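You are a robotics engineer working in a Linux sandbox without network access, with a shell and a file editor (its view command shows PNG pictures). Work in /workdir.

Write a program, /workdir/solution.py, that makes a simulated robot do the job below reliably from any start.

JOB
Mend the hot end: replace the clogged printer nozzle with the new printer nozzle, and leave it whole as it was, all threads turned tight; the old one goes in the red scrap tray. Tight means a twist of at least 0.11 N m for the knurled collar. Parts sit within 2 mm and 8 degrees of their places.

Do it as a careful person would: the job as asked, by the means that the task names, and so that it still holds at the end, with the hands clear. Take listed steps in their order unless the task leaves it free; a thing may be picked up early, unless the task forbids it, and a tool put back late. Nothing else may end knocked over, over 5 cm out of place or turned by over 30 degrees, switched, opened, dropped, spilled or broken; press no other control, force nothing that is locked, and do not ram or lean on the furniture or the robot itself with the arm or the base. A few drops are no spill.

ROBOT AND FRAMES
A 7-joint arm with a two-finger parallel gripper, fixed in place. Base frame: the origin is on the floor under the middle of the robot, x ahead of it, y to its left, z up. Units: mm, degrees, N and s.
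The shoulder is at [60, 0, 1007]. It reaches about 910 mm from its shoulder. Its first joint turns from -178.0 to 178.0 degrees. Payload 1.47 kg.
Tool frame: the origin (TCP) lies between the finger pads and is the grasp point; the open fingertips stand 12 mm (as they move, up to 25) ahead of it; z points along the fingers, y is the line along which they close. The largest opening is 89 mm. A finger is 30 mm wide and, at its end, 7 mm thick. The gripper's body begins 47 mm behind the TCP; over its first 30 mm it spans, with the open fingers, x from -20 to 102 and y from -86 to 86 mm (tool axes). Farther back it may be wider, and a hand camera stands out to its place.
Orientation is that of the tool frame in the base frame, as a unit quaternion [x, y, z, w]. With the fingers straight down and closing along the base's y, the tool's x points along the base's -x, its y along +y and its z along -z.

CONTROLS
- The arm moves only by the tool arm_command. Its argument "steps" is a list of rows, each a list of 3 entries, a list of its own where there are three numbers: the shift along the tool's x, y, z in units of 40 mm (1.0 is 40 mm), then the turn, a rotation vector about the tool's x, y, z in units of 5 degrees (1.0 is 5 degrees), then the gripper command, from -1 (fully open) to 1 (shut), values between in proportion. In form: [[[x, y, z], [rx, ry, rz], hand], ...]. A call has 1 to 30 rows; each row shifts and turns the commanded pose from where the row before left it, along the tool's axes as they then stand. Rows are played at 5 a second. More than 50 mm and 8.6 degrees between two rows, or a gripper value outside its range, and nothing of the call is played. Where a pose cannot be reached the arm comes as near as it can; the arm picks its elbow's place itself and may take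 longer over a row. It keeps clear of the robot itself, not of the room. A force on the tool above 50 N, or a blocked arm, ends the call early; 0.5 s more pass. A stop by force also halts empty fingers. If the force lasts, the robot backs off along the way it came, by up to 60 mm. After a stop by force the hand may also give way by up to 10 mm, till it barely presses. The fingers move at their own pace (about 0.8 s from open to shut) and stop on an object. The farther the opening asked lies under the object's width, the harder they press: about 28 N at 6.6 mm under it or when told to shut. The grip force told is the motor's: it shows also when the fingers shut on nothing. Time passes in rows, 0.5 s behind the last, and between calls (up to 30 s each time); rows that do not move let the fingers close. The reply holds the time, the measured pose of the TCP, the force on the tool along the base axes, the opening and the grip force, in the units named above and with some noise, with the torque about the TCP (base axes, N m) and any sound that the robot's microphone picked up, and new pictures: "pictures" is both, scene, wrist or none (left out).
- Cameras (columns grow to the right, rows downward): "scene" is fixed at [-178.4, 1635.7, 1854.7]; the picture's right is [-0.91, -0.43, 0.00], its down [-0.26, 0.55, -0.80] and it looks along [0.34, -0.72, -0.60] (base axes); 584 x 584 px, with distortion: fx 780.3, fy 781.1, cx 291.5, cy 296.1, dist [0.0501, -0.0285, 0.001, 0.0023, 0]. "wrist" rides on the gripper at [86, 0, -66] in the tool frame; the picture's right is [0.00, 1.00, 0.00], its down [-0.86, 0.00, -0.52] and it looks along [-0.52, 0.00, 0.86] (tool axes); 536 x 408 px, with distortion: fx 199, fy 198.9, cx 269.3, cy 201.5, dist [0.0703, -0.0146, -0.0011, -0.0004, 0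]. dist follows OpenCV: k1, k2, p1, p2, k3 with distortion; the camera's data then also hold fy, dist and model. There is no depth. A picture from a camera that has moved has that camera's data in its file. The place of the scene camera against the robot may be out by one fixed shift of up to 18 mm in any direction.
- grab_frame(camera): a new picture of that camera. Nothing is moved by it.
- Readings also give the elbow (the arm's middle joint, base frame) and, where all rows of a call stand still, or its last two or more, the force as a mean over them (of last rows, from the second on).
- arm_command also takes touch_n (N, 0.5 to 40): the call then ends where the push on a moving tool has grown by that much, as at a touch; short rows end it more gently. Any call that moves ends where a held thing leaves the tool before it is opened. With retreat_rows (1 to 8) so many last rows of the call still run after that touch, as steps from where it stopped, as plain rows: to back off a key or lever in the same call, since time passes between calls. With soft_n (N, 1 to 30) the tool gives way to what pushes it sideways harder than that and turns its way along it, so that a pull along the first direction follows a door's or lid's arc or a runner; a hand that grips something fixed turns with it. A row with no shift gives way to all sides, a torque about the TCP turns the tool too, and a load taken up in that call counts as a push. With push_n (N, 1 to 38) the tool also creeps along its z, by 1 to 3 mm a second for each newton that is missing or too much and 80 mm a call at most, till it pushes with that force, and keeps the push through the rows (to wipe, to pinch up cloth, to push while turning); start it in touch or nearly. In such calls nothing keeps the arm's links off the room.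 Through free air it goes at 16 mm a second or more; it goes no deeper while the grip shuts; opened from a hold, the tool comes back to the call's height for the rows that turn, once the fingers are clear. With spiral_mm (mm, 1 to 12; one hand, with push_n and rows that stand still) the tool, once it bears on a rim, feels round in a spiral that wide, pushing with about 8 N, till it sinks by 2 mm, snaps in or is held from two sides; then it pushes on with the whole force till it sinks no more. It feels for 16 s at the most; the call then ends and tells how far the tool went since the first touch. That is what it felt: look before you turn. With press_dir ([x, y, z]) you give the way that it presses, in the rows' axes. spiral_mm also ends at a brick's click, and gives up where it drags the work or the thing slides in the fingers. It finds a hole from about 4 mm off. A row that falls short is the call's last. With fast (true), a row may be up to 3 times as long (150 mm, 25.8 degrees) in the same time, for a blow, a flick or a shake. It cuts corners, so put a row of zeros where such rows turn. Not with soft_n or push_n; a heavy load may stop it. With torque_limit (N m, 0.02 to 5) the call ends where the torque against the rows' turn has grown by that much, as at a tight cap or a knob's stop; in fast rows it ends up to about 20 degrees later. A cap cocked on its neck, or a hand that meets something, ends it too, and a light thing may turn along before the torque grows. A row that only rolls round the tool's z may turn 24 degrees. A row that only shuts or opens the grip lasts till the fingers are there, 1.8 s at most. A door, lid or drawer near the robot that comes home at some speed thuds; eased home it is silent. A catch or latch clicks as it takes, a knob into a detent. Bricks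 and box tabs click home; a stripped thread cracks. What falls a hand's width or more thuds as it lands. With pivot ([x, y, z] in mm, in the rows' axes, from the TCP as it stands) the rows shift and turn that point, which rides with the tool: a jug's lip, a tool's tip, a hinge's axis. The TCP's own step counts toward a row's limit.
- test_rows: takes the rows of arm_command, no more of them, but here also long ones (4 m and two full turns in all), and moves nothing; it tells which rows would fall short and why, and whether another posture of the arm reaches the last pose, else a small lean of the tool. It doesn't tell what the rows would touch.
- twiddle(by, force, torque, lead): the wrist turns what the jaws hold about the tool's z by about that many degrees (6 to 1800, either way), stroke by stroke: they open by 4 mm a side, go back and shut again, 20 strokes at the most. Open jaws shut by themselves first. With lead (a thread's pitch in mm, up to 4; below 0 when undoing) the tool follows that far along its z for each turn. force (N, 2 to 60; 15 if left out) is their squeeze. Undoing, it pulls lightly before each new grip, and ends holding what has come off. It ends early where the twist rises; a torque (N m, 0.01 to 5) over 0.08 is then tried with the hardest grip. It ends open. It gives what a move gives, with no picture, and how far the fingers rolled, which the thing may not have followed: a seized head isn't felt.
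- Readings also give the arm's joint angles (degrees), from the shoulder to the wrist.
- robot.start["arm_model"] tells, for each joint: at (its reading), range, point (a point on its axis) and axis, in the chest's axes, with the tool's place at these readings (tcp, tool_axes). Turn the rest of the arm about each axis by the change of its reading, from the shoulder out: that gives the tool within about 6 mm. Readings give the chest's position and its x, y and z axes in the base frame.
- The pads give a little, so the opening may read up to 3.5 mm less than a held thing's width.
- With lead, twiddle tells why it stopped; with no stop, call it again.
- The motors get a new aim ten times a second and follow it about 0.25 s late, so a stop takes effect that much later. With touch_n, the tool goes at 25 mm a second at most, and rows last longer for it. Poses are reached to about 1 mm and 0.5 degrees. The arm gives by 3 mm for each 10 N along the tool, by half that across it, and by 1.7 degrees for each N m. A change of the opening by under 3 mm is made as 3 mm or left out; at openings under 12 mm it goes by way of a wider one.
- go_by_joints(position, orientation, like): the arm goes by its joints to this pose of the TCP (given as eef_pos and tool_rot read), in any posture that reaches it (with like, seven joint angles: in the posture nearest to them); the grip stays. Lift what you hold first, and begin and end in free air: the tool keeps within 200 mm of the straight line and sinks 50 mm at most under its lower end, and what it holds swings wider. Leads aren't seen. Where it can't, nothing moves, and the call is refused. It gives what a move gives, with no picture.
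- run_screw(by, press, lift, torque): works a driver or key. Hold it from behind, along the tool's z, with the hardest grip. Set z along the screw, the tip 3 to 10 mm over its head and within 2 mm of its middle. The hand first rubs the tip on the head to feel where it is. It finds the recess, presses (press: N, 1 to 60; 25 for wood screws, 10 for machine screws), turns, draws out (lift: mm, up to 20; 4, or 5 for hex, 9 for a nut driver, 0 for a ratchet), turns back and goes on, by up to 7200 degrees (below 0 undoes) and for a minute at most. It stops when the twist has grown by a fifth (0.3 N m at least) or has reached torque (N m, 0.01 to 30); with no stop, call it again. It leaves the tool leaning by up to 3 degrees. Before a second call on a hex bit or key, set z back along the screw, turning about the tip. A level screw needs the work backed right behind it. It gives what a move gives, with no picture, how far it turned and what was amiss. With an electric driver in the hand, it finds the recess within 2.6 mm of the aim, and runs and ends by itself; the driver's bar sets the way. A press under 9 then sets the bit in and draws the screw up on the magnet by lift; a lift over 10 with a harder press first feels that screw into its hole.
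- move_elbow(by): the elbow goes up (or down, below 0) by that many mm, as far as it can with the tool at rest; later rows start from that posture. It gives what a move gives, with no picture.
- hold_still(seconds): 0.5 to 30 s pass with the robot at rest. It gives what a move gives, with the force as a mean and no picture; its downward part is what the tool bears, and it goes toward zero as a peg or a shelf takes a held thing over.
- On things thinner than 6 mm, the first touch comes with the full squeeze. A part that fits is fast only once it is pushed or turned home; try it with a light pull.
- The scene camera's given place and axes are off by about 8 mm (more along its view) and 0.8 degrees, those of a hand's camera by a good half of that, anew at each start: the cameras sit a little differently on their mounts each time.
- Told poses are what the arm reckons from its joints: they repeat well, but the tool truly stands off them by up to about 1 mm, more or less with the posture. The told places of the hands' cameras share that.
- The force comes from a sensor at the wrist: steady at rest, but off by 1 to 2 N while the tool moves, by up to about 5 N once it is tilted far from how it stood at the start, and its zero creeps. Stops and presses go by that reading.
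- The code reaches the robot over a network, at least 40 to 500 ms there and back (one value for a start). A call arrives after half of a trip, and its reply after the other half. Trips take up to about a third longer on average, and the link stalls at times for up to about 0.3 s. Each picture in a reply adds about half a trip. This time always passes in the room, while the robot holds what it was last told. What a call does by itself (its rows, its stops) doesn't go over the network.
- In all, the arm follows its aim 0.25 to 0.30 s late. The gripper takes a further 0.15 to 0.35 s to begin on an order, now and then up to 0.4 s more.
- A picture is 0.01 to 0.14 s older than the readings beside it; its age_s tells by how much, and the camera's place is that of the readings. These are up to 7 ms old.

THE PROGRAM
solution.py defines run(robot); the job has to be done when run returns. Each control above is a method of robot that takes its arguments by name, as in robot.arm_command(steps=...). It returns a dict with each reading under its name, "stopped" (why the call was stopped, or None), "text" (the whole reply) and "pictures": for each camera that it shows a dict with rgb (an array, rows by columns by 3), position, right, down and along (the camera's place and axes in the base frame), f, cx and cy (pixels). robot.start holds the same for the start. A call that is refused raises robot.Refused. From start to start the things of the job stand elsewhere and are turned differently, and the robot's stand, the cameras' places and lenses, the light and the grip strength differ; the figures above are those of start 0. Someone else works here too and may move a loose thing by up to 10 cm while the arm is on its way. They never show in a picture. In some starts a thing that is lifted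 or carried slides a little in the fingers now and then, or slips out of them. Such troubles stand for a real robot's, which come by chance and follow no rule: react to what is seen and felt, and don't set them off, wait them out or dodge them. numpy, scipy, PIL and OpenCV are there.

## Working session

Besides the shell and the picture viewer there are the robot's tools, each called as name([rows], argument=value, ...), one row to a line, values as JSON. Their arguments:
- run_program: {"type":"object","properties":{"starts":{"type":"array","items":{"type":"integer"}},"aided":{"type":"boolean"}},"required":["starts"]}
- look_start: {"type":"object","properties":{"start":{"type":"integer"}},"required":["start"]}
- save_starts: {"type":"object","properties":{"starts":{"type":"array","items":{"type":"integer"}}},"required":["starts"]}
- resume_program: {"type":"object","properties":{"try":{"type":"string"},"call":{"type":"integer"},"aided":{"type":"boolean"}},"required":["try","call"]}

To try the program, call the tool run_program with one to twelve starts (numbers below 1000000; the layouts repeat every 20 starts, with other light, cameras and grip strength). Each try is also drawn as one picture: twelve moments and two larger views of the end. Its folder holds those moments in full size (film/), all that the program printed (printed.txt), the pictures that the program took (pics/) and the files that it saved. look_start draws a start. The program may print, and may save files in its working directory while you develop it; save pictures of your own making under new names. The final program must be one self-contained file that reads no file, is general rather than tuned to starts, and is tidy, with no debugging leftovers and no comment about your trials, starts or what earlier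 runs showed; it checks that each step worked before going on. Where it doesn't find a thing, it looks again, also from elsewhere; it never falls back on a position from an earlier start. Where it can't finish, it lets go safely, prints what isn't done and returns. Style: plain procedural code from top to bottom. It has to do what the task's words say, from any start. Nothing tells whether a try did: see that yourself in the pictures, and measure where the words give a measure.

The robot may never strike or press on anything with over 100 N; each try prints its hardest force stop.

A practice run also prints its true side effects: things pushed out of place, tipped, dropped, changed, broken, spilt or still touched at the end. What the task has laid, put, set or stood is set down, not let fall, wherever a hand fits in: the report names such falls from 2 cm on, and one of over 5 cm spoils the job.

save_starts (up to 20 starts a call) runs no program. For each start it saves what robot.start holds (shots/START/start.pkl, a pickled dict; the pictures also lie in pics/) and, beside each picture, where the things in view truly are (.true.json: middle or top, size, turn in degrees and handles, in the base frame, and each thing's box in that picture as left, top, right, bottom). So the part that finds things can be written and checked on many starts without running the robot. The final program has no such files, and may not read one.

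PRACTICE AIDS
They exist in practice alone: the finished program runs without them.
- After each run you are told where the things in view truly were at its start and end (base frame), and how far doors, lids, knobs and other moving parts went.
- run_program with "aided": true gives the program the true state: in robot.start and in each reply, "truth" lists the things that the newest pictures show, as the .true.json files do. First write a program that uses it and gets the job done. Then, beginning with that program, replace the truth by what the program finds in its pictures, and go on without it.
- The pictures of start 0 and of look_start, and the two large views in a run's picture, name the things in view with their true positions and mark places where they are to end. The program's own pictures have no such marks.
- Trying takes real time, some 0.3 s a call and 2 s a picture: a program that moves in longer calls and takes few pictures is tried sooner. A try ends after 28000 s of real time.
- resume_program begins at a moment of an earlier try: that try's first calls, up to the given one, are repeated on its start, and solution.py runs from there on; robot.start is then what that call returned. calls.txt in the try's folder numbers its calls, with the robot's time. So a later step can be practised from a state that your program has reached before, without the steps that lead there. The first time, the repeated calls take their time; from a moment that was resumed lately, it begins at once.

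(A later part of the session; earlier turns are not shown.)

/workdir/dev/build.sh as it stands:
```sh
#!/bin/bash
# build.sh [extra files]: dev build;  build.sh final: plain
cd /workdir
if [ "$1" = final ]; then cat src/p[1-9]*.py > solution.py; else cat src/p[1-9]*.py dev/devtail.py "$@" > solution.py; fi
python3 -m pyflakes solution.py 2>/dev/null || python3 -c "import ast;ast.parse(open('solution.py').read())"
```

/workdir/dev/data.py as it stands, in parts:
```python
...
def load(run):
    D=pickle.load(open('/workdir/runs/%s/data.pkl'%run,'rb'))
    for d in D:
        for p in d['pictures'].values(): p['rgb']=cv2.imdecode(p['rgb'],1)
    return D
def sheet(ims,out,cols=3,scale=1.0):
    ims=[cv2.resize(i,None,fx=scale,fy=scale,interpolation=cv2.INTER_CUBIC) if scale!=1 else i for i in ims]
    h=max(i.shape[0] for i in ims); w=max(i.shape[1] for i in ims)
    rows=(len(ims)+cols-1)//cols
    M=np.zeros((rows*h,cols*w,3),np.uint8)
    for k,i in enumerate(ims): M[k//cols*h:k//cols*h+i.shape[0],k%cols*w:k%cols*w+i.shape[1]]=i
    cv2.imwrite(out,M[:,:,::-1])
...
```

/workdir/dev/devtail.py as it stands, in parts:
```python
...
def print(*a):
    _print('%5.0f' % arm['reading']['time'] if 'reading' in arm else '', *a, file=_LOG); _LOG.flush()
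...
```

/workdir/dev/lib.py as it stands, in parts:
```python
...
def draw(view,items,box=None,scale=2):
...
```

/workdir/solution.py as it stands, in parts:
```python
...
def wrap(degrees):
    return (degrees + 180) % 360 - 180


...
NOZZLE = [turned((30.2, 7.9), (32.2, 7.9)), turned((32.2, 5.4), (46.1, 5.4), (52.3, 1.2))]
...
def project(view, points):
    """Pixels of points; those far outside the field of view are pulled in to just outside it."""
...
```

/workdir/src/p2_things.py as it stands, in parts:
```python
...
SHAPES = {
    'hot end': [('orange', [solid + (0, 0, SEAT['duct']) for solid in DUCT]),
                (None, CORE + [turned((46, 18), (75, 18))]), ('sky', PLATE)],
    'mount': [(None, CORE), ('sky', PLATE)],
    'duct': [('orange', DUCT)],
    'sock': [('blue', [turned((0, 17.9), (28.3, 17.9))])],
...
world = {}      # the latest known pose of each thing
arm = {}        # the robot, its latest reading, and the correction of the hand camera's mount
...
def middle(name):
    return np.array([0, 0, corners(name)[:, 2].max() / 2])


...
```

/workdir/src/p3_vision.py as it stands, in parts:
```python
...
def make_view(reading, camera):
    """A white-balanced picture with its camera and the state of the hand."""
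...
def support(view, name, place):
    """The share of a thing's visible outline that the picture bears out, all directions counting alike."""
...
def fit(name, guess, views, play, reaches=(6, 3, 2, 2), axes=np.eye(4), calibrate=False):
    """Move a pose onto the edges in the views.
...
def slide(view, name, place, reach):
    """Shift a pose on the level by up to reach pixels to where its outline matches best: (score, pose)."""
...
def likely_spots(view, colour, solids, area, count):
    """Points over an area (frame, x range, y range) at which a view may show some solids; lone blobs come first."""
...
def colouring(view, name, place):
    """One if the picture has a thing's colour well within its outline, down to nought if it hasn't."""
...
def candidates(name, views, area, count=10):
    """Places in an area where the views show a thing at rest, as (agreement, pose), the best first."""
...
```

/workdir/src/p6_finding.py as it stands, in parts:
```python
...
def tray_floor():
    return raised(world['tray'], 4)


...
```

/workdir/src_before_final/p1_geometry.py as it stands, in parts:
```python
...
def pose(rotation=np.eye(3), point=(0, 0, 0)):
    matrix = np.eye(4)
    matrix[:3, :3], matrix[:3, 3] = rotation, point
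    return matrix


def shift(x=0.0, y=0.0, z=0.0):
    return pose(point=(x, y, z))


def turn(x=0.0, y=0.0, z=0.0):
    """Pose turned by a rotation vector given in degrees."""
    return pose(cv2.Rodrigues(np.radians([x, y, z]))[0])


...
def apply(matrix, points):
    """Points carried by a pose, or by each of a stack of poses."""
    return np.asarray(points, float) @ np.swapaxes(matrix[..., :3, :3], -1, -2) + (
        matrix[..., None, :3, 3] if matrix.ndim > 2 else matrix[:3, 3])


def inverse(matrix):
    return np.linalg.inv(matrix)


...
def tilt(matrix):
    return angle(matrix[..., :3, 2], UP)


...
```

run_program(starts=[95,96,97,99,100,101,103,104,107,108], aided=false)

```text
start 95: the program ran to its end; ended at 561 s after 229 calls; force stops 0; side effects: none; picture: runs/044_start95/film.png
truly, at the start (base frame, mm): new printer nozzle middle [439.0, -358.0, 756.0], turned 113.0 degrees; blue silicone sock middle [350.0, -460.0, 791.0], turned 180.0 degrees; orange cooling duct middle [350.0, -460.0, 798.0], turned 180.0 degrees; clogged printer nozzle middle [350.0, -460.0, 793.0], turned 180.0 degrees; red scrap tray top [152.0, -404.0, 734.0], turned 160.0 degrees; nozzle stand middle [610.0, -470.0, 748.0], turned 180.0 degrees; red scrap tray middle [152.0, -404.0, 741.0], turned 160.0 degrees
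truly, at the end (base frame, mm): new printer nozzle middle [350.0, -460.0, 793.0], turned 112.0 degrees; blue silicone sock middle [350.0, -460.0, 791.0], turned -177.0 degrees; orange cooling duct middle [350.0, -460.0, 798.0], turned 180.0 degrees; clogged printer nozzle middle [156.0, -401.0, 743.0], turned 67.0 degrees; red scrap tray top [152.0, -404.0, 734.0], turned 160.0 degrees; red scrap tray middle [152.0, -404.0, 741.0], turned 160.0 degrees; control unit leaflet middle [165.0, -681.0, 863.0], turned 0.0 degrees; skate bearing middle [-202.0, -470.0, 750.0], turned 124.0 degrees; yellow axle pin middle [-224.0, -360.0, 745.0], turned 180.0 degrees; skate bearing middle [-248.0, -470.0, 750.0], turned 124.0 degrees; yellow axle pin middle [-270.0, -360.0, 745.0], turned 180.0 degrees; pin board middle [-270.0, -360.0, 736.0], turned 180.0 degrees; bearing stand middle [-270.0, -470.0, 741.0], turned 180.0 degrees; skate bearing middle [-294.0, -470.0, 750.0], turned 123.0 degrees; yellow axle pin middle [-316.0, -360.0, 745.0], turned 180.0 degrees
Trying to screw the collar tight: the collar is not where it was.
The hot end is mended.

start 96: the program ran to its end; ended at 527 s after 214 calls; force stops 0; side effects: none; picture: runs/044_start96/film.png
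truly, at the start (base frame, mm): new printer nozzle middle [251.0, 478.0, 756.0], turned -169.0 degrees; blue silicone sock middle [410.0, 500.0, 791.0], turned -90.0 degrees; orange cooling duct middle [410.0, 500.0, 798.0], turned -90.0 degrees; clogged printer nozzle middle [410.0, 500.0, 793.0], turned -90.0 degrees; red scrap tray top [308.0, 294.0, 734.0], turned -120.0 degrees; skate bearing middle [420.0, -52.0, 750.0], turned -146.0 degrees; red scrap tray middle [308.0, 294.0, 741.0], turned -120.0 degrees; yellow axle pin middle [311.0, -74.0, 745.0], turned -90.0 degrees; skate bearing middle [420.0, -98.0, 750.0], turned -146.0 degrees; yellow axle pin middle [311.0, -120.0, 745.0], turned -90.0 degrees; bearing stand middle [420.0, -120.0, 741.0], turned -90.0 degrees; pin board middle [310.0, -120.0, 736.0], turned -90.0 degrees; skate bearing middle [420.0, -144.0, 750.0], turned -147.0 degrees; control unit leaflet middle [631.0, 315.0, 863.0], turned 90.0 degrees; turntable leaflet middle [629.0, -115.0, 863.0], turned -90.0 degrees; yellow axle pin middle [311.0, -166.0, 745.0], turned -90.0 degrees
truly, at the end (base frame, mm): new printer nozzle middle [410.0, 500.0, 793.0], turned -169.0 degrees; blue silicone sock middle [409.0, 500.0, 791.0], turned -94.0 degrees; orange cooling duct middle [410.0, 500.0, 798.0], turned -90.0 degrees; clogged printer nozzle middle [304.0, 294.0, 743.0], turned -128.0 degrees; red scrap tray top [308.0, 294.0, 734.0], turned -120.0 degrees; red scrap tray middle [308.0, 294.0, 741.0], turned -120.0 degrees; control unit leaflet middle [631.0, 315.0, 863.0], turned 90.0 degrees; yellow axle pin middle [311.0, -74.0, 745.0], turned -90.0 degrees; yellow axle pin middle [311.0, -120.0, 745.0], turned -90.0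 degrees; pin board middle [310.0, -120.0, 736.0], turned -90.0 degrees; bearing stand middle [420.0, -120.0, 741.0], turned -90.0 degrees
The hot end is mended.

start 97: the program ran to its end; ended at 557 s after 204 calls; force stops 1, the hardest at 50 N; side effects: none; picture: runs/044_start97/film.png
truly, at the start (base frame, mm): new printer nozzle middle [458.0, -423.0, 756.0], turned -32.0 degrees; blue silicone sock middle [350.0, -460.0, 791.0], turned -180.0 degrees; orange cooling duct middle [350.0, -460.0, 798.0], turned -180.0 degrees; clogged printer nozzle middle [350.0, -460.0, 793.0], turned -180.0 degrees; red scrap tray top [70.0, -353.0, 734.0], turned -146.0 degrees
truly, at the end (base frame, mm): new printer nozzle middle [350.0, -460.0, 793.0], turned -33.0 degrees; blue silicone sock middle [351.0, -460.0, 791.0], turned 175.0 degrees; orange cooling duct middle [350.0, -460.0, 798.0], turned -180.0 degrees; clogged printer nozzle middle [68.0, -352.0, 743.0], turned 68.0 degrees; red scrap tray top [70.0, -353.0, 734.0], turned -146.0 degrees; red scrap tray middle [70.0, -353.0, 741.0], turned -146.0 degrees; skate bearing middle [-202.0, -470.0, 750.0], turned 124.0 degrees; yellow axle pin middle [-270.0, -361.0, 745.0], turned -180.0 degrees; pin board middle [-270.0, -360.0, 736.0], turned -180.0 degrees; bearing stand middle [-270.0, -470.0, 741.0], turned -180.0 degrees; control unit leaflet middle [165.0, -681.0, 863.0], turned 0.0 degrees; turntable leaflet middle [-265.0, -679.0, 863.0], turned -180.0 degrees
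The hot end is mended.

start 99: the program ran to its end; ended at 662 s after 289 calls; force stops 0; side effects: none; picture: runs/044_start99/film.png
truly, at the start (base frame, mm): new printer nozzle middle [493.0, 293.0, 756.0], turned 12.0 degrees; blue silicone sock middle [410.0, 400.0, 791.0], turned -90.0 degrees; orange cooling duct middle [410.0, 400.0, 798.0], turned -90.0 degrees; clogged printer nozzle middle [410.0, 400.0, 793.0], turned -90.0 degrees; red scrap tray top [338.0, 90.0, 734.0], turned -118.0 degrees; control unit leaflet middle [631.0, 215.0, 863.0], turned 90.0 degrees; red scrap tray middle [338.0, 90.0, 741.0], turned -118.0 degrees; hot end leaflet middle [582.0, 625.0, 850.0], turned -90.0 degrees; nozzle stand middle [420.0, 660.0, 748.0], turned -90.0 degrees
truly, at the end (base frame, mm): new printer nozzle middle [410.0, 400.0, 793.0], turned -46.0 degrees; blue silicone sock middle [410.0, 400.0, 791.0], turned -87.0 degrees; orange cooling duct middle [410.0, 400.0, 798.0], turned -90.0 degrees; clogged printer nozzle middle [338.0, 89.0, 743.0], turned 130.0 degrees; red scrap tray top [338.0, 90.0, 734.0], turned -118.0 degrees; red scrap tray middle [338.0, 90.0, 741.0], turned -118.0 degrees; skate bearing middle [420.0, -152.0, 750.0], turned -146.0 degrees; yellow axle pin middle [311.0, -174.0, 745.0], turned -90.0 degrees; skate bearing middle [420.0, -198.0, 750.0], turned -146.0 degrees; bearing stand middle [420.0, -220.0, 741.0], turned -90.0 degrees; yellow axle pin middle [311.0, -220.0, 745.0], turned -90.0 degrees; pin board middle [310.0, -220.0, 736.0], turned -90.0 degrees; control unit leaflet middle [631.0, 215.0, 863.0], turned 90.0 degrees; skate bearing middle [420.0, -244.0, 750.0],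 turned -147.0 degrees; yellow axle pin middle [311.0, -266.0, 745.0], turned -90.0 degrees; skate bearing middle [420.0, -288.0, 751.0], turned -90.0 degrees
Trying to unscrew the collar: the collar slipped out of the fingers.
The hot end is mended.

start 100: the program ran to its end; ended at 778 s after 327 calls; force stops 0; side effects: none; picture: runs/044_start100/film.png
truly, at the start (base frame, mm): new printer nozzle middle [347.0, 767.0, 756.0], turned -55.0 degrees; blue silicone sock middle [460.0, 400.0, 791.0], turned -90.0 degrees; orange cooling duct middle [460.0, 400.0, 798.0], turned -90.0 degrees; clogged printer nozzle middle [460.0, 400.0, 793.0], turned -90.0 degrees; red scrap tray top [407.0, 117.0, 734.0], turned -99.0 degrees; red scrap tray middle [407.0, 117.0, 741.0], turned -99.0 degrees
truly, at the end (base frame, mm): new printer nozzle middle [460.0, 400.0, 793.0], turned 120.0 degrees; blue silicone sock middle [460.0, 400.0, 791.0], turned -90.0 degrees; orange cooling duct middle [460.0, 400.0, 798.0], turned -90.0 degrees; clogged printer nozzle middle [403.0, 112.0, 743.0], turned 18.0 degrees; red scrap tray top [407.0, 117.0, 734.0], turned -99.0 degrees; red scrap tray middle [407.0, 117.0, 741.0], turned -99.0 degrees; skate bearing middle [470.0, -152.0, 750.0], turned -146.0 degrees; yellow axle pin middle [361.0, -174.0, 745.0], turned -90.0 degrees; skate bearing middle [470.0, -198.0, 750.0], turned -146.0 degrees; control unit leaflet middle [681.0, 215.0, 863.0], turned 90.0 degrees; yellow axle pin middle [361.0, -220.0, 745.0], turned -90.0 degrees; bearing stand middle [470.0, -220.0, 741.0], turned -90.0 degrees; pin board middle [360.0, -220.0, 736.0], turned -90.0 degrees; turntable leaflet middle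 [679.0, -215.0, 863.0], turned -90.0 degrees
Trying to put in the new nozzle: the new nozzle slipped out of the fingers.
Trying to put on the sock: the sock is not where it was.
The hot end is mended.

start 101: the program ran to its end; ended at 635 s after 226 calls; force stops 0; side effects: none; picture: runs/044_start101/film.png
truly, at the start (base frame, mm): new printer nozzle middle [123.0, 607.0, 756.0], turned -60.0 degrees; blue silicone sock middle [290.0, 573.0, 791.0], turned -45.0 degrees; orange cooling duct middle [290.0, 573.0, 798.0], turned -45.0 degrees; clogged printer nozzle middle [290.0, 573.0, 793.0], turned -45.0 degrees; red scrap tray top [415.0, 300.0, 734.0], turned -41.0 degrees; red scrap tray middle [415.0, 300.0, 741.0], turned -41.0 degrees
truly, at the end (base frame, mm): new printer nozzle middle [290.0, 573.0, 793.0], turned -61.0 degrees; blue silicone sock middle [290.0, 572.0, 791.0], turned -36.0 degrees; orange cooling duct middle [290.0, 573.0, 798.0], turned -45.0 degrees; clogged printer nozzle middle [417.0, 296.0, 743.0], turned 174.0 degrees; red scrap tray top [415.0, 300.0, 734.0], turned -41.0 degrees; red scrap tray middle [415.0, 300.0, 741.0], turned -41.0 degrees; yellow axle pin middle [625.0, 96.0, 745.0], turned -45.0 degrees; yellow axle pin middle [658.0, 64.0, 745.0], turned -45.0 degrees; pin board middle [658.0, 63.0, 736.0], turned -45.0 degrees; bearing stand middle [735.0, 141.0, 741.0], turned -45.0 degrees; yellow axle pin middle [690.0, 31.0, 745.0], turned -45.0 degrees; control unit leaflet middle [577.0, 598.0, 863.0], turned 135.0 degrees; turntable leaflet middle [879.0, 292.0, 863.0], turned -45.0 degrees
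Trying to take off the sock: the sock slipped out of the fingers.
The hot end is mended.

start 103: the program ran to its end; ended at 1730 s after 587 calls; force stops 1, the hardest at 50 N; side effects: none; picture: runs/044_start103/film.png
truly, at the start (base frame, mm): new printer nozzle middle [506.0, 177.0, 756.0], turned 8.0 degrees; blue silicone sock middle [460.0, 300.0, 791.0], turned -90.0 degrees; orange cooling duct middle [460.0, 300.0, 798.0], turned -90.0 degrees; clogged printer nozzle middle [460.0, 300.0, 793.0], turned -90.0 degrees; red scrap tray top [351.0, 134.0, 734.0], turned -126.0 degrees; red scrap tray middle [351.0, 134.0, 741.0], turned -126.0 degrees; control unit leaflet middle [681.0, 115.0, 863.0], turned 90.0 degrees
truly, at the end (base frame, mm): new printer nozzle middle [460.0, 300.0, 793.0], turned 8.0 degrees; blue silicone sock middle [460.0, 301.0, 791.0], turned -85.0 degrees; orange cooling duct middle [460.0, 300.0, 798.0], turned -90.0 degrees; clogged printer nozzle middle [349.0, 126.0, 743.0], turned 49.0 degrees; red scrap tray top [354.0, 134.0, 734.0], turned -125.0 degrees; red scrap tray middle [354.0, 134.0, 741.0], turned -125.0 degrees; yellow axle pin middle [361.0, -274.0, 745.0], turned -90.0 degrees; yellow axle pin middle [361.0, -320.0, 745.0], turned -90.0 degrees; pin board middle [360.0, -320.0, 736.0], turned -90.0 degrees; control unit leaflet middle [697.0, 110.0, 864.0], turned 93.0 degrees; bearing stand middle [470.0, -320.0, 741.0], turned -90.0 degrees; yellow axle pin middle [361.0, -366.0, 745.0], turned -90.0 degrees
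Trying to put the clogged nozzle in the tray: the old nozzle is not to be seen.
Trying to screw the collar tight: the collar is not where it was.
The hot end is mended.

start 104: the program ran to its end; ended at 573 s after 206 calls; force stops 0; side effects: none; picture: runs/044_start104/film.png
truly, at the start (base frame, mm): new printer nozzle middle [488.0, 504.0, 756.0], turned 48.0 degrees; blue silicone sock middle [560.0, 350.0, 791.0], turned -90.0 degrees; orange cooling duct middle [560.0, 350.0, 798.0], turned -90.0 degrees; clogged printer nozzle middle [560.0, 350.0, 793.0], turned -90.0 degrees; red scrap tray top [571.0, 141.0, 734.0], turned -112.0 degrees; red scrap tray middle [571.0, 141.0, 741.0], turned -112.0 degrees
truly, at the end (base frame, mm): new printer nozzle middle [560.0, 350.0, 793.0], turned 48.0 degrees; blue silicone sock middle [560.0, 350.0, 791.0], turned -88.0 degrees; orange cooling duct middle [560.0, 350.0, 798.0], turned -90.0 degrees; clogged printer nozzle middle [577.0, 132.0, 743.0], turned 152.0 degrees; red scrap tray top [571.0, 141.0, 734.0], turned -112.0 degrees; red scrap tray middle [571.0, 141.0, 741.0], turned -112.0 degrees; control unit leaflet middle [781.0, 165.0, 863.0], turned 90.0 degrees; skate bearing middle [570.0, -202.0, 750.0], turned -146.0 degrees; yellow axle pin middle [461.0, -224.0, 745.0], turned -90.0 degrees; skate bearing middle [570.0, -248.0, 750.0], turned -146.0 degrees; bearing stand middle [570.0, -270.0, 741.0], turned -90.0 degrees; yellow axle pin middle [461.0, -270.0, 745.0], turned -90.0 degrees; pin board middle [460.0, -270.0, 736.0], turned -90.0 degrees; skate bearing middle [570.0, -294.0, 750.0], turned -147.0 degrees; stepper driver middle [959.0,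 78.0, 749.0], turned 90.0 degrees; stepper driver middle [959.0, 122.0, 749.0], turned 90.0 degrees
The hot end is mended.

start 107: the program ran to its end; ended at 525 s after 202 calls; force stops 0; side effects: none; picture: runs/044_start107/film.png
truly, at the start (base frame, mm): new printer nozzle middle [423.0, 384.0, 756.0], turned -67.0 degrees; blue silicone sock middle [460.0, 300.0, 791.0], turned -90.0 degrees; orange cooling duct middle [460.0, 300.0, 798.0], turned -90.0 degrees; clogged printer nozzle middle [460.0, 300.0, 793.0], turned -90.0 degrees; red scrap tray top [455.0, 119.0, 734.0], turned -65.0 degrees; red scrap tray middle [455.0, 119.0, 741.0], turned -65.0 degrees
truly, at the end (base frame, mm): new printer nozzle middle [460.0, 300.0, 793.0], turned -66.0 degrees; blue silicone sock middle [461.0, 300.0, 791.0], turned -89.0 degrees; orange cooling duct middle [460.0, 300.0, 798.0], turned -90.0 degrees; clogged printer nozzle middle [456.0, 114.0, 743.0], turned 128.0 degrees; red scrap tray top [455.0, 119.0, 734.0], turned -65.0 degrees; red scrap tray middle [455.0, 119.0, 741.0], turned -65.0 degrees; control unit leaflet middle [681.0, 115.0, 863.0], turned 90.0 degrees; stepper driver middle [859.0, 72.0, 749.0], turned 90.0 degrees; stepper driver middle [859.0, 28.0, 749.0], turned 90.0 degrees; stepper driver middle [859.0, 116.0, 749.0], turned 90.0 degrees; stepper driver middle [859.0, -16.0, 749.0], turned 90.0 degrees; turntable leaflet middle [679.0, -315.0, 863.0], turned -90.0 degrees; grey parts caddy middle [885.0, 50.0, 737.0], turned 90.0 degrees
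The hot end is mended.

start 108: the program ran to its end; ended at 630 s after 232 calls; force stops 0; side effects: none; picture: runs/044_start108/film.png
truly, at the start (base frame, mm): new printer nozzle middle [530.0, 652.0, 756.0], turned 96.0 degrees; blue silicone sock middle [460.0, 400.0, 791.0], turned -90.0 degrees; orange cooling duct middle [460.0, 400.0, 798.0], turned -90.0 degrees; clogged printer nozzle middle [460.0, 400.0, 793.0], turned -90.0 degrees; red scrap tray top [502.0, 152.0, 734.0], turned -70.0 degrees; skate bearing middle [470.0, -152.0, 750.0], turned -146.0 degrees; red scrap tray middle [502.0, 152.0, 741.0], turned -70.0 degrees; turntable leaflet middle [679.0, -215.0, 863.0], turned -90.0 degrees; skate bearing middle [470.0, -198.0, 750.0], turned -146.0 degrees; control unit leaflet middle [681.0, 215.0, 863.0], turned 90.0 degrees; bearing stand middle [470.0, -220.0, 741.0], turned -90.0 degrees; yellow axle pin middle [361.0, -174.0, 745.0], turned -90.0 degrees; skate bearing middle [470.0, -244.0, 750.0], turned -147.0 degrees; yellow axle pin middle [361.0, -220.0, 745.0], turned -90.0 degrees; pin board middle [360.0, -220.0, 736.0], turned -90.0 degrees; skate bearing middle [470.0, -288.0, 751.0], turned -90.0 degrees
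truly, at the end (base frame, mm): new printer nozzle middle [460.0, 400.0, 793.0], turned 157.0 degrees; blue silicone sock middle [460.0, 400.0, 791.0], turned -91.0 degrees; orange cooling duct middle [460.0, 400.0, 798.0], turned -90.0 degrees; clogged printer nozzle middle [507.0, 146.0, 743.0], turned 170.0 degrees; red scrap tray top [502.0, 152.0, 734.0], turned -70.0 degrees; red scrap tray middle [502.0, 152.0, 741.0], turned -70.0 degrees; control unit leaflet middle [681.0, 215.0, 863.0], turned 90.0 degrees; bearing stand middle [470.0, -220.0, 741.0], turned -90.0 degrees; turntable leaflet middle [679.0, -215.0, 863.0], turned -90.0 degrees
Trying to put on the sock: the sock is not where it was.
The hot end is mended.
```

```bash
cd /workdir && ls runs/044_start103 runs/044_start103/pics | head -30; cat runs/044_start103/printed.txt; head -3 runs/044_start103/calls.txt | cut -c1-300; grep -n -i -e force -e stop runs/044_start97/calls.txt | cut -c1-250 | head -20; echo; grep -n -i -e 'force' runs/044_start103/calls.txt | cut -c1-250 | head
```

```text
runs/044_start103:
calls.txt
film
film.png
pics
printed.txt
solution.py

runs/044_start103/pics:
000_scene.json
000_scene.png
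000_wrist.json
000_wrist.png
002_wrist.json
002_wrist.png
003_scene.json
003_scene.png
007_wrist.json
007_wrist.png
011_wrist.json
011_wrist.png
015_wrist.json
015_wrist.png
019_wrist.json
019_wrist.png
024_wrist.json
024_wrist.png
028_wrist.json
028_wrist.png
032_wrist.json
Trying to put the clogged nozzle in the tray: the old nozzle is not to be seen.
Trying to screw the collar tight: the collar is not where it was.
The hot end is mended.
1 0.9 s arm_command
2 2.1 s arm_command
3 3.3 s arm_command
```

View /workdir/runs/044_start103/film.png

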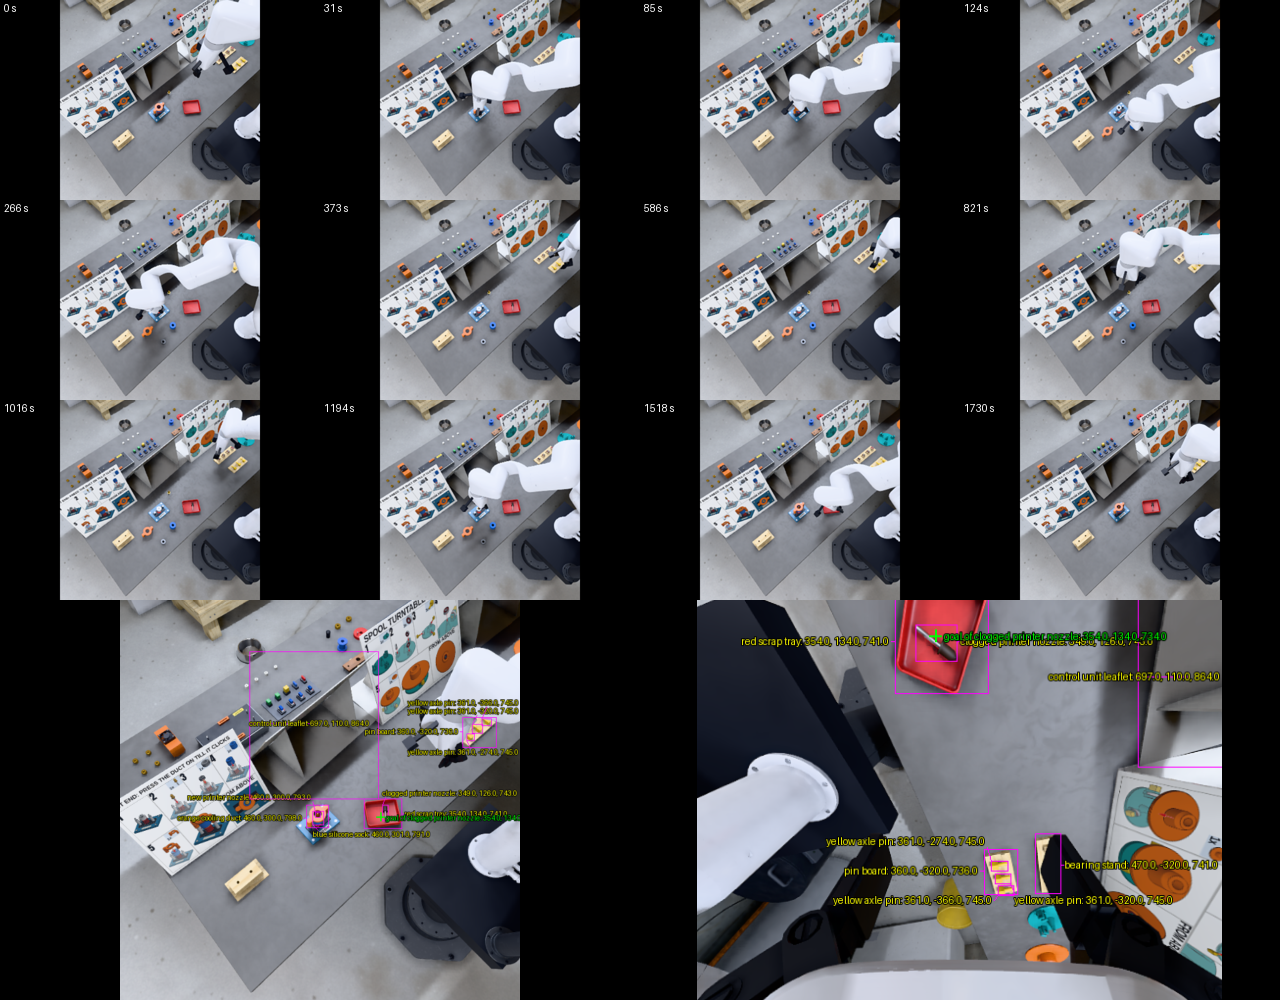

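```bash
cd /workdir && cat dev/u4.py; cat dev/lib.py; cat dev/devtail.py; ls runs/044_start103/pics/*.png | xargs -n1 basename | tr '\n' ' '; grep -v -E '^[0-9]+ [0-9.]+ s (arm_command|test_rows|move_elbow)$' runs/044_start103/calls.txt | head; echo; grep -v -E '^[0-9]+ [0-9.]+ s (arm_command|test_rows|move_elbow)$' runs/044_start97/calls.txt | head
```

```text
from lib import *
import sys
D=load(sys.argv[1]); ims=[]
for i in map(int,sys.argv[2].split(',')):
    d=D[i]; arm['mount']=d['mount']; world.clear(); world.update(d['world'])
    v=make_view(d,'wrist'); im=draw(v,[(k,p) for k,p in world.items() if k in sys.argv[3:]],scale=1)
    cv2.putText(im,'%d %s'%(i,d['tag']),(3,400),0,.5,(255,0,0),1); ims.append(im)
sheet(ims,'m.png',3)
import sys,glob,json,pickle,time
sys.path.insert(0,'/workdir/dev')
for _f in sorted(glob.glob('/workdir/src/p[1-9]*.py')): exec(compile(open(_f).read(),_f,'exec'))
from data import load,sheet,T,RUNS
np.set_printoptions(precision=2,suppress=True,linewidth=170)
def draw(view,items,box=None,scale=2):
    im=np.uint8(np.clip(view['rgb'],0,255)); im=cv2.resize(im,None,fx=scale,fy=scale,interpolation=cv2.INTER_CUBIC)
    for name,place in items:
        for c,p,n in outline(view,name,place):
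            for q in project(view,apply(place,p)): cv2.circle(im,tuple(np.int32(np.rint((q+.5)*scale-.5)).tolist()),1 if scale>2 else 0,(0,255,0),-1)
    if box is not None:
        c=(project(view,box[0])+.5)*scale; h=box[1]*scale
        im=cv2.getRectSubPix(im,(2*h,2*h),(float(round(c[0]))+.5,float(round(c[1]))+.5))
    return im
def trueH(d):
    t=T(d,'duct'); return shift(t['centre'][0],t['centre'][1],730)@turn(z=t['yaw'])


# ---- development wrapper
import pickle as _pk, traceback as _tb, sys as _sys, re as _re, base64 as _b64
np.set_printoptions(suppress=True, linewidth=200)
_run = run; _snap = snap; _DATA = []; _LOG = open('log.txt', 'w'); _print = print; _STATES = {}; _N = [0]
def print(*a):
    _print('%5.0f' % arm['reading']['time'] if 'reading' in arm else '', *a, file=_LOG); _LOG.flush()
def _state():
    return _pk.dumps(({k: p.copy() for k, p in world.items()}, {k: v for k, v in arm.items() if k not in ('robot', 'views', 'reading')}))
def _restore(robot, blob):
    w, a = _pk.loads(_b64.b64decode(blob)); world.update(w); arm.update(a); arm.update(robot=robot, views=[]); note(robot.start)
class _Proxy:
    def __init__(s, r): s.r = r; s.start = r.start; s.Refused = r.Refused
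    def __getattr__(s, n):
        def call(**k):
            _STATES[_N[0]] = _state()
            r = getattr(s.r, n)(**k); _N[0] += 1
            if n != 'test_rows':
                f = _sys._getframe(1); tags = []
                while f and len(tags) < 4: tags.append(f.f_code.co_name); f = f.f_back
                loc = apply(inverse(world['mount']), r['eef_pos']) if 'mount' in world else np.array(r['eef_pos'])
                extra = ' '.join(l for l in r['text'].split('\n') if not _re.match('time|eef_pos|tool_rot|ft_force|mean force|wrist_torque|finger_gap|grasp_force|joint|elbow|chest|pictures|truth', l))
                print('  call', _N[0], '<'.join(tags), len(k.get('steps', [])), {a: b for a, b in k.items() if a not in ('steps', 'pictures')} or '', np.round(loc, 1), 'F', r.get('mean force') or r['ft_force'], 'gap', r['finger_gap'], r['grasp_force'], extra[:300])
            return r
        return call
def snap(camera='wrist'):
    v = _snap(camera); r = dict(arm['reading']); r.pop('text', None)
    r['pictures'] = {k: dict(p, rgb=cv2.imencode('.png', p['rgb'])[1]) for k, p in r['pictures'].items()}
    f = _sys._getframe(1)
    r.update(tag=f.f_code.co_name + '<' + f.f_back.f_code.co_name, world={k: p.copy() for k, p in world.items()}, mount=arm['mount'], held=arm['held'], heading=arm['heading'])
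    _DATA.append(r); print('  pic', len(_DATA) - 1, r['tag'])
    return v
def run(robot):
    try: _run(_Proxy(robot))
    except Exception:
        print(_tb.format_exc()); _print(_tb.format_exc()[-300:])
    finally:
        _pk.dump(_DATA, open('data.pkl', 'wb')); _pk.dump(_STATES, open('states.pkl', 'wb'))


def _loc(p, name): return np.round(apply(inverse(world['mount']) @ p, middle(name)), 1), round(tilt(p))
def _wrap(fname, report):
    f = globals()[fname]
    def g(*a, **k):
        before = {n: p.copy() for n, p in world.items()}; before['held'] = arm.get('held'); before['tool'] = arm.get('tool')
        r = f(*a, **k)
        print(fname, *report(r, before, *a)); return r
    globals()[fname] = g
_wrap('inspect', lambda r, b, name, guess: (name, round(r[0], 2), *_loc(r[1], name)))
_wrap('seen_on_axis', lambda r, b, name: (name, r, np.round((world[name] - seat(name))[:3, 3], 1) if r else ''))
_wrap('refit', lambda r, b, name, view, least: (name, r, round(support(view, name, world[name]), 2), np.round((world[name] - b[name])[:3, 3], 1)))
_wrap('feel_for_seat', lambda r, b, name, height: (name, r, round(arm['tool'][2, 3] - height, 1), np.round((arm['tool'] - b['tool'])[:2, 3], 1)))
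_wrap('see_in_hand', lambda r, b: (arm['held'][0], round(support(r, arm['held'][0], held_pose()), 2), np.round((arm['held'][1] - b['held'][1])[:3, 3], 1), round(angle(arm['held'][1][:3, 2], b['held'][1][:3, 2]))))
_wrap('twist_collar', lambda r, b, by: (r,))
_wrap('locate', lambda r, b, name: (name, *_loc(world[name], name)))
_take = take
def take(name, way):
    print('take', name, round(way['cost'], 2), 'tilt', round(tilt(way['from'])), 'lean', np.round(180 - tilt(way['from'] @ way['grasp'])), np.round(way['grasp'][:3, 3], 1), way['opening'])
    return _take(name, way)
_cands = candidates
def candidates(name, views, area, count=10):
    r = _cands(name, views, area, count)
    if area[1] == (-46, 46): print('in tray', [(round(float(s), 2), round(tilt(p)), np.round(apply(inverse(area[0]) @ p, middle(name))).tolist()) for s, p in r[:2]])
    return r
000_scene.png 000_wrist.png 002_wrist.png 003_scene.png 007_wrist.png 011_wrist.png 015_wrist.png 019_wrist.png 024_wrist.png 028_wrist.png 032_wrist.png 036_wrist.png 041_wrist.png 045_wrist.png 060_wrist.png 067_wrist.png 079_wrist.png 085_wrist.png 098_wrist.png 104_wrist.png 114_wrist.png 124_wrist.png 127_wrist.png 132_wrist.png 135_wrist.png 138_wrist.png 142_wrist.png 145_wrist.png 149_wrist.png 152_wrist.png 157_wrist.png 161_wrist.png 166_wrist.png 171_wrist.png 177_wrist.png 180_wrist.png 183_wrist.png 187_wrist.png 190_wrist.png 194_wrist.png 197_wrist.png 200_wrist.png 204_wrist.png 207_wrist.png 211_wrist.png 218_wrist.png 221_wrist.png 224_wrist.png 228_wrist.png 231_wrist.png 234_wrist.png 239_wrist.png 243_wrist.png 249_wrist.png 254_wrist.png 258_wrist.png 263_wrist.png 268_wrist.png 272_wrist.png 275_wrist.png 278_wrist.png 282_wrist.png 285_wrist.png 288_wrist.png 292_wrist.png 295_wrist.png 299_wrist.png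 302_wrist.png 306_wrist.png 309_wrist.png 312_wrist.png 317_wrist.png 320_wrist.png 324_wrist.png 328_wrist.png 331_wrist.png 336_wrist.png 340_wrist.png 343_wrist.png 347_wrist.png 350_wrist.png 353_wrist.png 356_wrist.png 361_wrist.png 366_wrist.png 371_wrist.png 381_wrist.png 386_wrist.png 390_wrist.png 393_wrist.png 397_wrist.png 400_wrist.png 404_wrist.png 407_wrist.png 410_wrist.png 414_wrist.png 419_wrist.png 423_wrist.png 426_wrist.png 430_wrist.png 434_wrist.png 436_wrist.png 440_wrist.png 447_wrist.png 451_wrist.png 457_wrist.png 460_wrist.png 463_wrist.png 466_wrist.png 469_wrist.png 472_wrist.png 477_wrist.png 479_wrist.png 484_wrist.png 493_wrist.png 503_wrist.png 507_wrist.png 509_wrist.png 513_wrist.png 521_wrist.png 526_wrist.png 528_wrist.png 532_wrist.png 542_wrist.png 561_wrist.png 564_wrist.png 568_wrist.png 573_wrist.png 577_wrist.png 580_wrist.png 583_wrist.png 588_wrist.png 592_wrist.png 597_wrist.png 608_wrist.png 612_wrist.png 616_wrist.png 619_wrist.png 622_wrist.png 625_wrist.png 628_wrist.png 633_wrist.png 638_wrist.png 643_wrist.png 70 205.5 s twiddle
71 237.5 s twiddle
445 1366.2 s twiddle

71 199.6 s twiddle
72 231.4 s twiddle
137 436.6 s twiddle
```

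```bash
cd /workdir && cat > dev/ms.py <<'EOF'
import sys,cv2,numpy as np
r=sys.argv[1]; ims=[]
for i in sys.argv[2].split(','):
    im=cv2.imread('/workdir/runs/%s/pics/%03d_wrist.png'%(r,int(i)))
    im=cv2.resize(im,(402,306),interpolation=cv2.INTER_AREA)
    cv2.putText(im,i,(3,298),0,.7,(0,255,255),2); ims.append(im)
while len(ims)%4: ims.append(ims[0]*0)
cv2.imwrite('/workdir/dev/m.png',np.vstack([np.hstack(ims[k:k+4]) for k in range(0,len(ims),4)]))
EOF
python3 dev/ms.py 044_start103 28,32,36,41,98,104,114,124,127,132,135,138; cat runs/044_start103/pics/114_wrist.json
```

```text
{"position": [350.9, 131.1, 907.8], "right": [0.772, 0.6356, 0.006], "down": [0.6287, -0.7622, -0.1542], "along": [-0.0935, 0.1228, -0.988], "f": 199.0, "cx": 269.3, "cy": 201.5, "fy": 198.9, "dist": [0.0703, -0.0146, -0.0011, -0.0004, 0], "model": "radial", "age_s": 0.024}
```

View /workdir/dev/m.png

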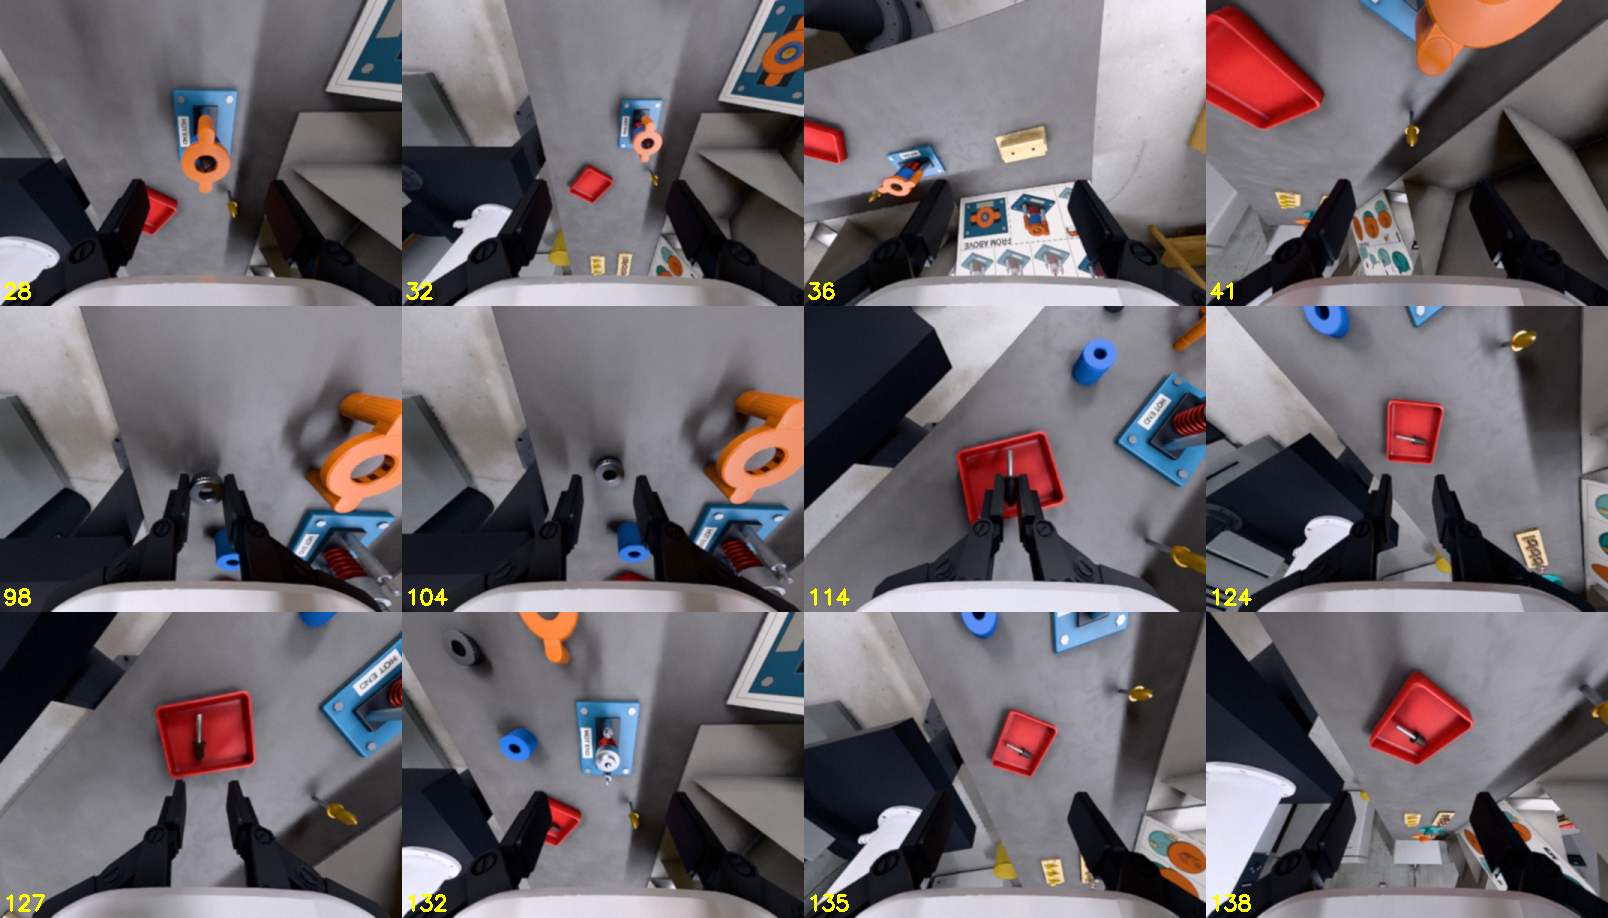

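```bash
cd /workdir/dev && cat > w1.py <<'EOF'
from lib import *
R='/workdir/runs/044_start103/pics/'
def view_of(n,gap=30):
    j=json.load(open(R+'%03d_wrist.json'%n)); rgb=cv2.imread(R+'%03d_wrist.png'%n)[...,::-1].copy()
    j['rgb']=rgb
    axes=np.array([j['right'],j['down'],j['along']]).T
    told=pose(Rotation.from_matrix(axes).as_matrix(),j['position'])
    m=pose(Rotation.from_matrix(np.array([[0,1,0],[-.857,0,-.515],[-.515,0,.857]]).T).as_matrix(),(86,0,-66))
    tool=told@inverse(m)
    r={'pictures':{'wrist':j},'tool_rot':Rotation.from_matrix(tool[:3,:3]).as_quat(),'eef_pos':tool[:3,3],'finger_gap':gap}
    arm['mount']=m
    return make_view(r,'wrist')
if __name__=='__main__':
    world['mount']=shift(460,300,730)@turn(z=-90)
    ims=[]
    for n,gap in ((127,34),(138,89),(135,89),(124,34)):
        v=view_of(n,gap)
        world['tray']=fit('tray',slide(v,'tray',shift(352,134,730)@turn(z=-126),16)[1],[v],(10,10,3,0,0,5))
        print(n,world['tray'][:3,3],support(v,'tray',world['tray']))
        area=(tray_floor(),(-46,46),(-36,36))
        for layer in SHAPES['old nozzle'][::2]:
            print(' spots',layer[0],likely_spots(v,*layer,area,3))
        f=candidates('old nozzle',[v],area,3)
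        print([(round(s,2),round(support(v,'old nozzle',p),2),round(colouring(v,'old nozzle',p),2),round(tilt(p)),apply(p,middle('old nozzle')).round()) for s,p in f[:4]])
        c=world['tray'][:3,3]
        ims.append(draw(v,[],box=(c,60),scale=4)); ims.append(draw(v,[('old nozzle',p) for s,p in f[:1]],box=(c,60),scale=4))
    sheet(ims,'m.png',4)
EOF
python3 w1.py
```

```text
127 [355.76 137.56 730.07] 0.9174229911068968
 spots brown [[345.88 136.6  775.32]
 [312.28 112.64 775.32]
 [366.52 186.35 775.32]]
[(np.float64(0.22), np.float64(0.72), np.float64(0.3), 78, array([350., 130., 742.])), (np.float64(0.13), np.float64(0.56), np.float64(0.24), 58, array([350., 130., 750.])), (np.float64(0.13), np.float64(0.42), np.float64(0.3), 118, array([350., 130., 748.])), (np.float64(0.05), np.float64(0.42), np.float64(0.13), 135, array([353., 127., 753.]))]
138 [358.52 130.43 726.22] 0.8971697544028869
 spots brown [[359.23 149.55 771.47]
 [357.94 106.3  771.47]
 [399.84 157.5  771.47]]
[(np.float64(0.52), np.float64(0.52), 1, 98, array([354., 123., 739.])), (np.float64(0.46), np.float64(0.46), 1, 135, array([357., 130., 750.])), (np.float64(0.4), np.float64(0.4), 1, 78, array([351., 125., 738.])), (np.float64(0.24), np.float64(0.26), np.float64(0.94), 58, array([351., 134., 746.]))]
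135 [357.84 132.68 727.63] 0.9626323030236797
 spots brown [[361.38 135.08 772.88]
 [412.6  150.23 772.88]
 [369.19  89.07 772.88]]
[(np.float64(0.6), np.float64(0.6), 1, 98, array([353., 125., 740.])), (np.float64(0.59), np.float64(0.59), 1, 58, array([352., 130., 748.])), (np.float64(0.53), np.float64(0.53), 1, 78, array([353., 125., 740.])), (np.float64(0.51), np.float64(0.51), 1, 118, array([355., 126., 746.]))]
124 [357.57 132.26 730.4 ] 0.7331482039773529
 spots brown [[368.09 131.55 775.65]
 [367.27  86.21 775.65]
 [308.83 125.68 775.65]]
[(np.float64(0.65), np.float64(0.65), 1, 98, array([353., 126., 743.])), (np.float64(0.63), np.float64(0.63), 1, 58, array([354., 130., 751.])), (np.float64(0.52), np.float64(0.52), 1, 118, array([357., 126., 749.])), (np.float64(0.0), np.float64(0.36), np.float64(0.0), 78, array([382., 107., 742.]))]
```

View /workdir/dev/m.png

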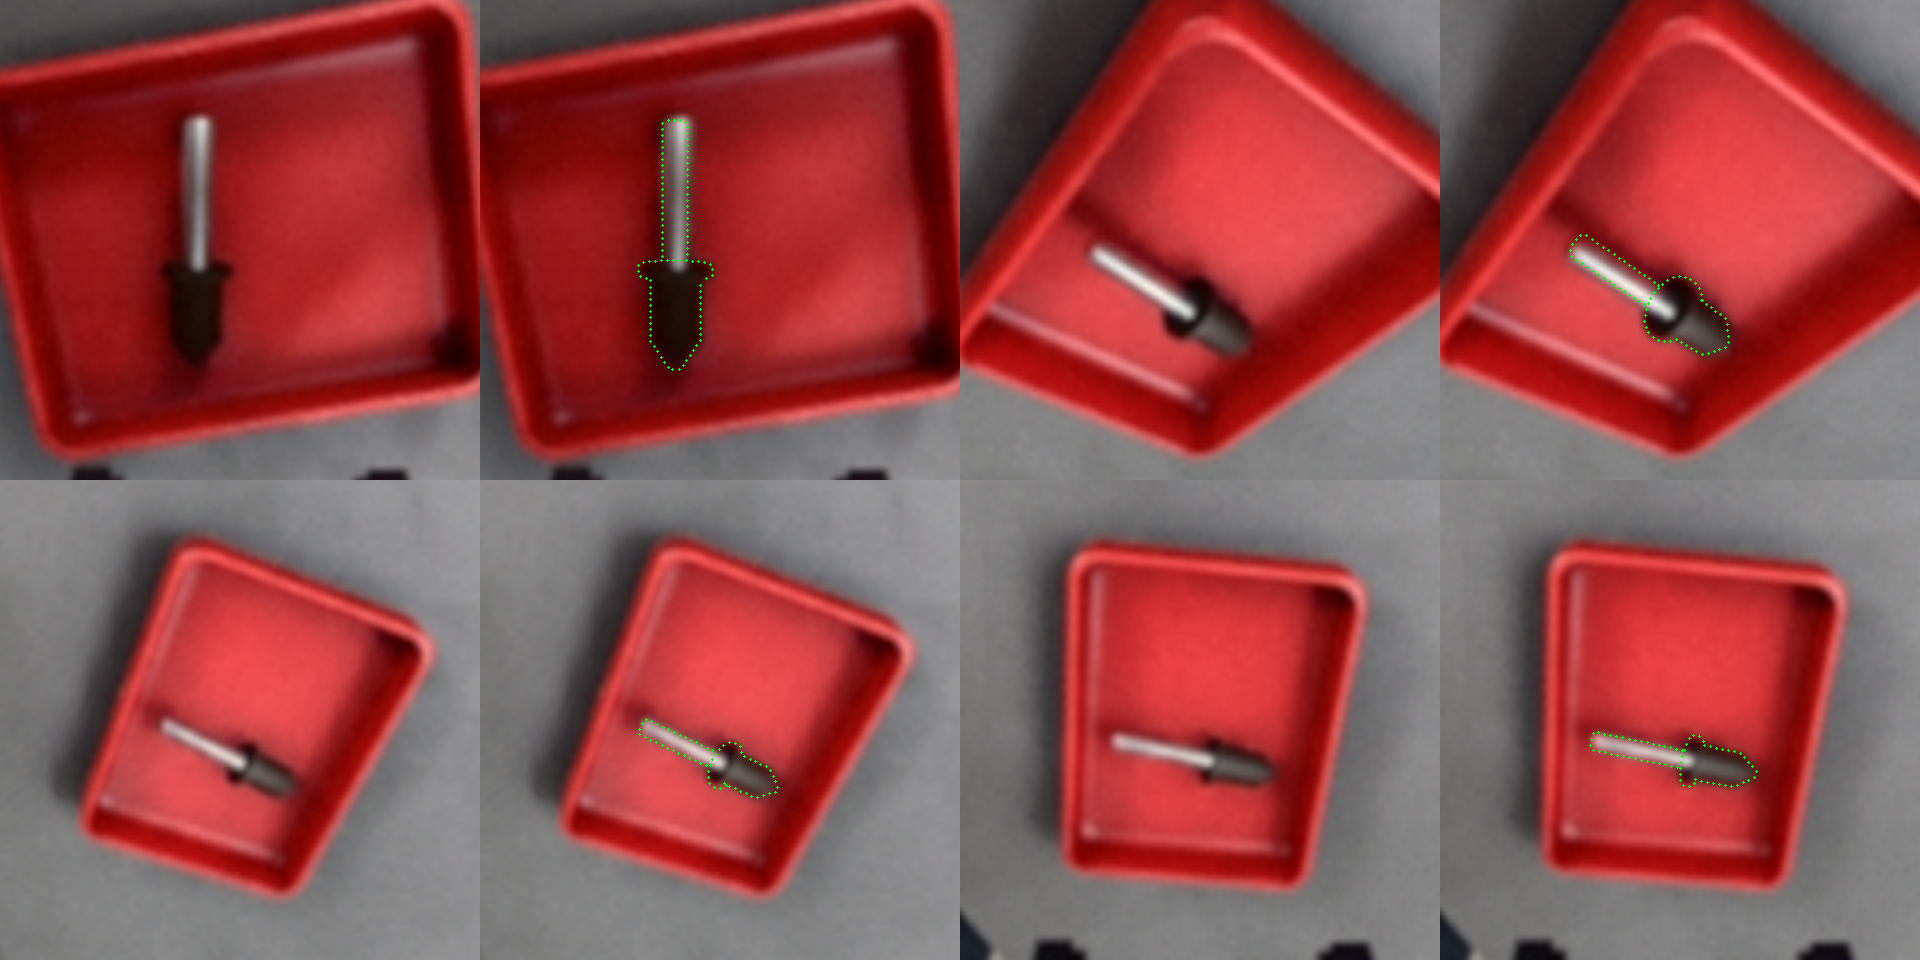

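```bash
cd /workdir/dev && cp ../solution.py ../solution_final_044.py && cat > w2.py <<'EOF'
from w1 import *
world['mount']=shift(460,300,730)@turn(z=-90)
v=view_of(127,34)
world['tray']=fit('tray',slide(v,'tray',shift(352,134,730)@turn(z=-126),16)[1],[v],(10,10,3,0,0,5))
f=candidates('old nozzle',[v],(tray_floor(),(-46,46),(-36,36)),3)
p=f[0][1]
inner = apply(p, np.vstack([0.65 * s + 0.35 * s.mean(0) for s in NOZZLE]))
rgb = cv2.remap(v['rgb'], np.float32(project(v, inner))[None], None, cv2.INTER_LINEAR)
h=cv2.cvtColor(rgb,cv2.COLOR_RGB2HSV)[0]
print(np.percentile(rgb[0],[10,50,90],axis=0)); print(np.percentile(h,[10,50,90],axis=0)); print(np.percentile(h[:,1]*h[:,2],[10,50,90]))
c=project(v,world['tray'][:3,3]).astype(int)
patch=v['rgb'][c[1]-55:c[1]+55,c[0]-60:c[0]+60]; h=cv2.cvtColor(patch,cv2.COLOR_RGB2HSV).reshape(-1,3)
dark=h[(h[:,1]*h[:,2]<48)&(h[:,1]>.5)]
print(len(dark)); print(np.histogram2d(wrap(dark[:,0]),dark[:,1],bins=[np.arange(-20,50,10),np.arange(.5,1.05,.1)])[0])
EOF
python3 w2.py; cd .. && dev/build.sh
```

```text
[[29.1   6.24  2.29]
 [33.5  11.24  6.21]
 [45.86 23.26 18.24]]
[[ 3.35  0.53 29.1 ]
 [11.23  0.82 33.5 ]
 [16.59  0.93 45.86]]
[20.09 27.05 33.91]
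310
[[ 0.  0.  0.  0.  0.]
 [ 8.  2.  0.  2.  1.]
 [ 1.  4.  5. 23. 38.]
 [ 6. 24. 61. 48. 20.]
 [ 0.  2.  1.  2.  0.]
 [ 0.  0.  0.  0.  0.]]
```

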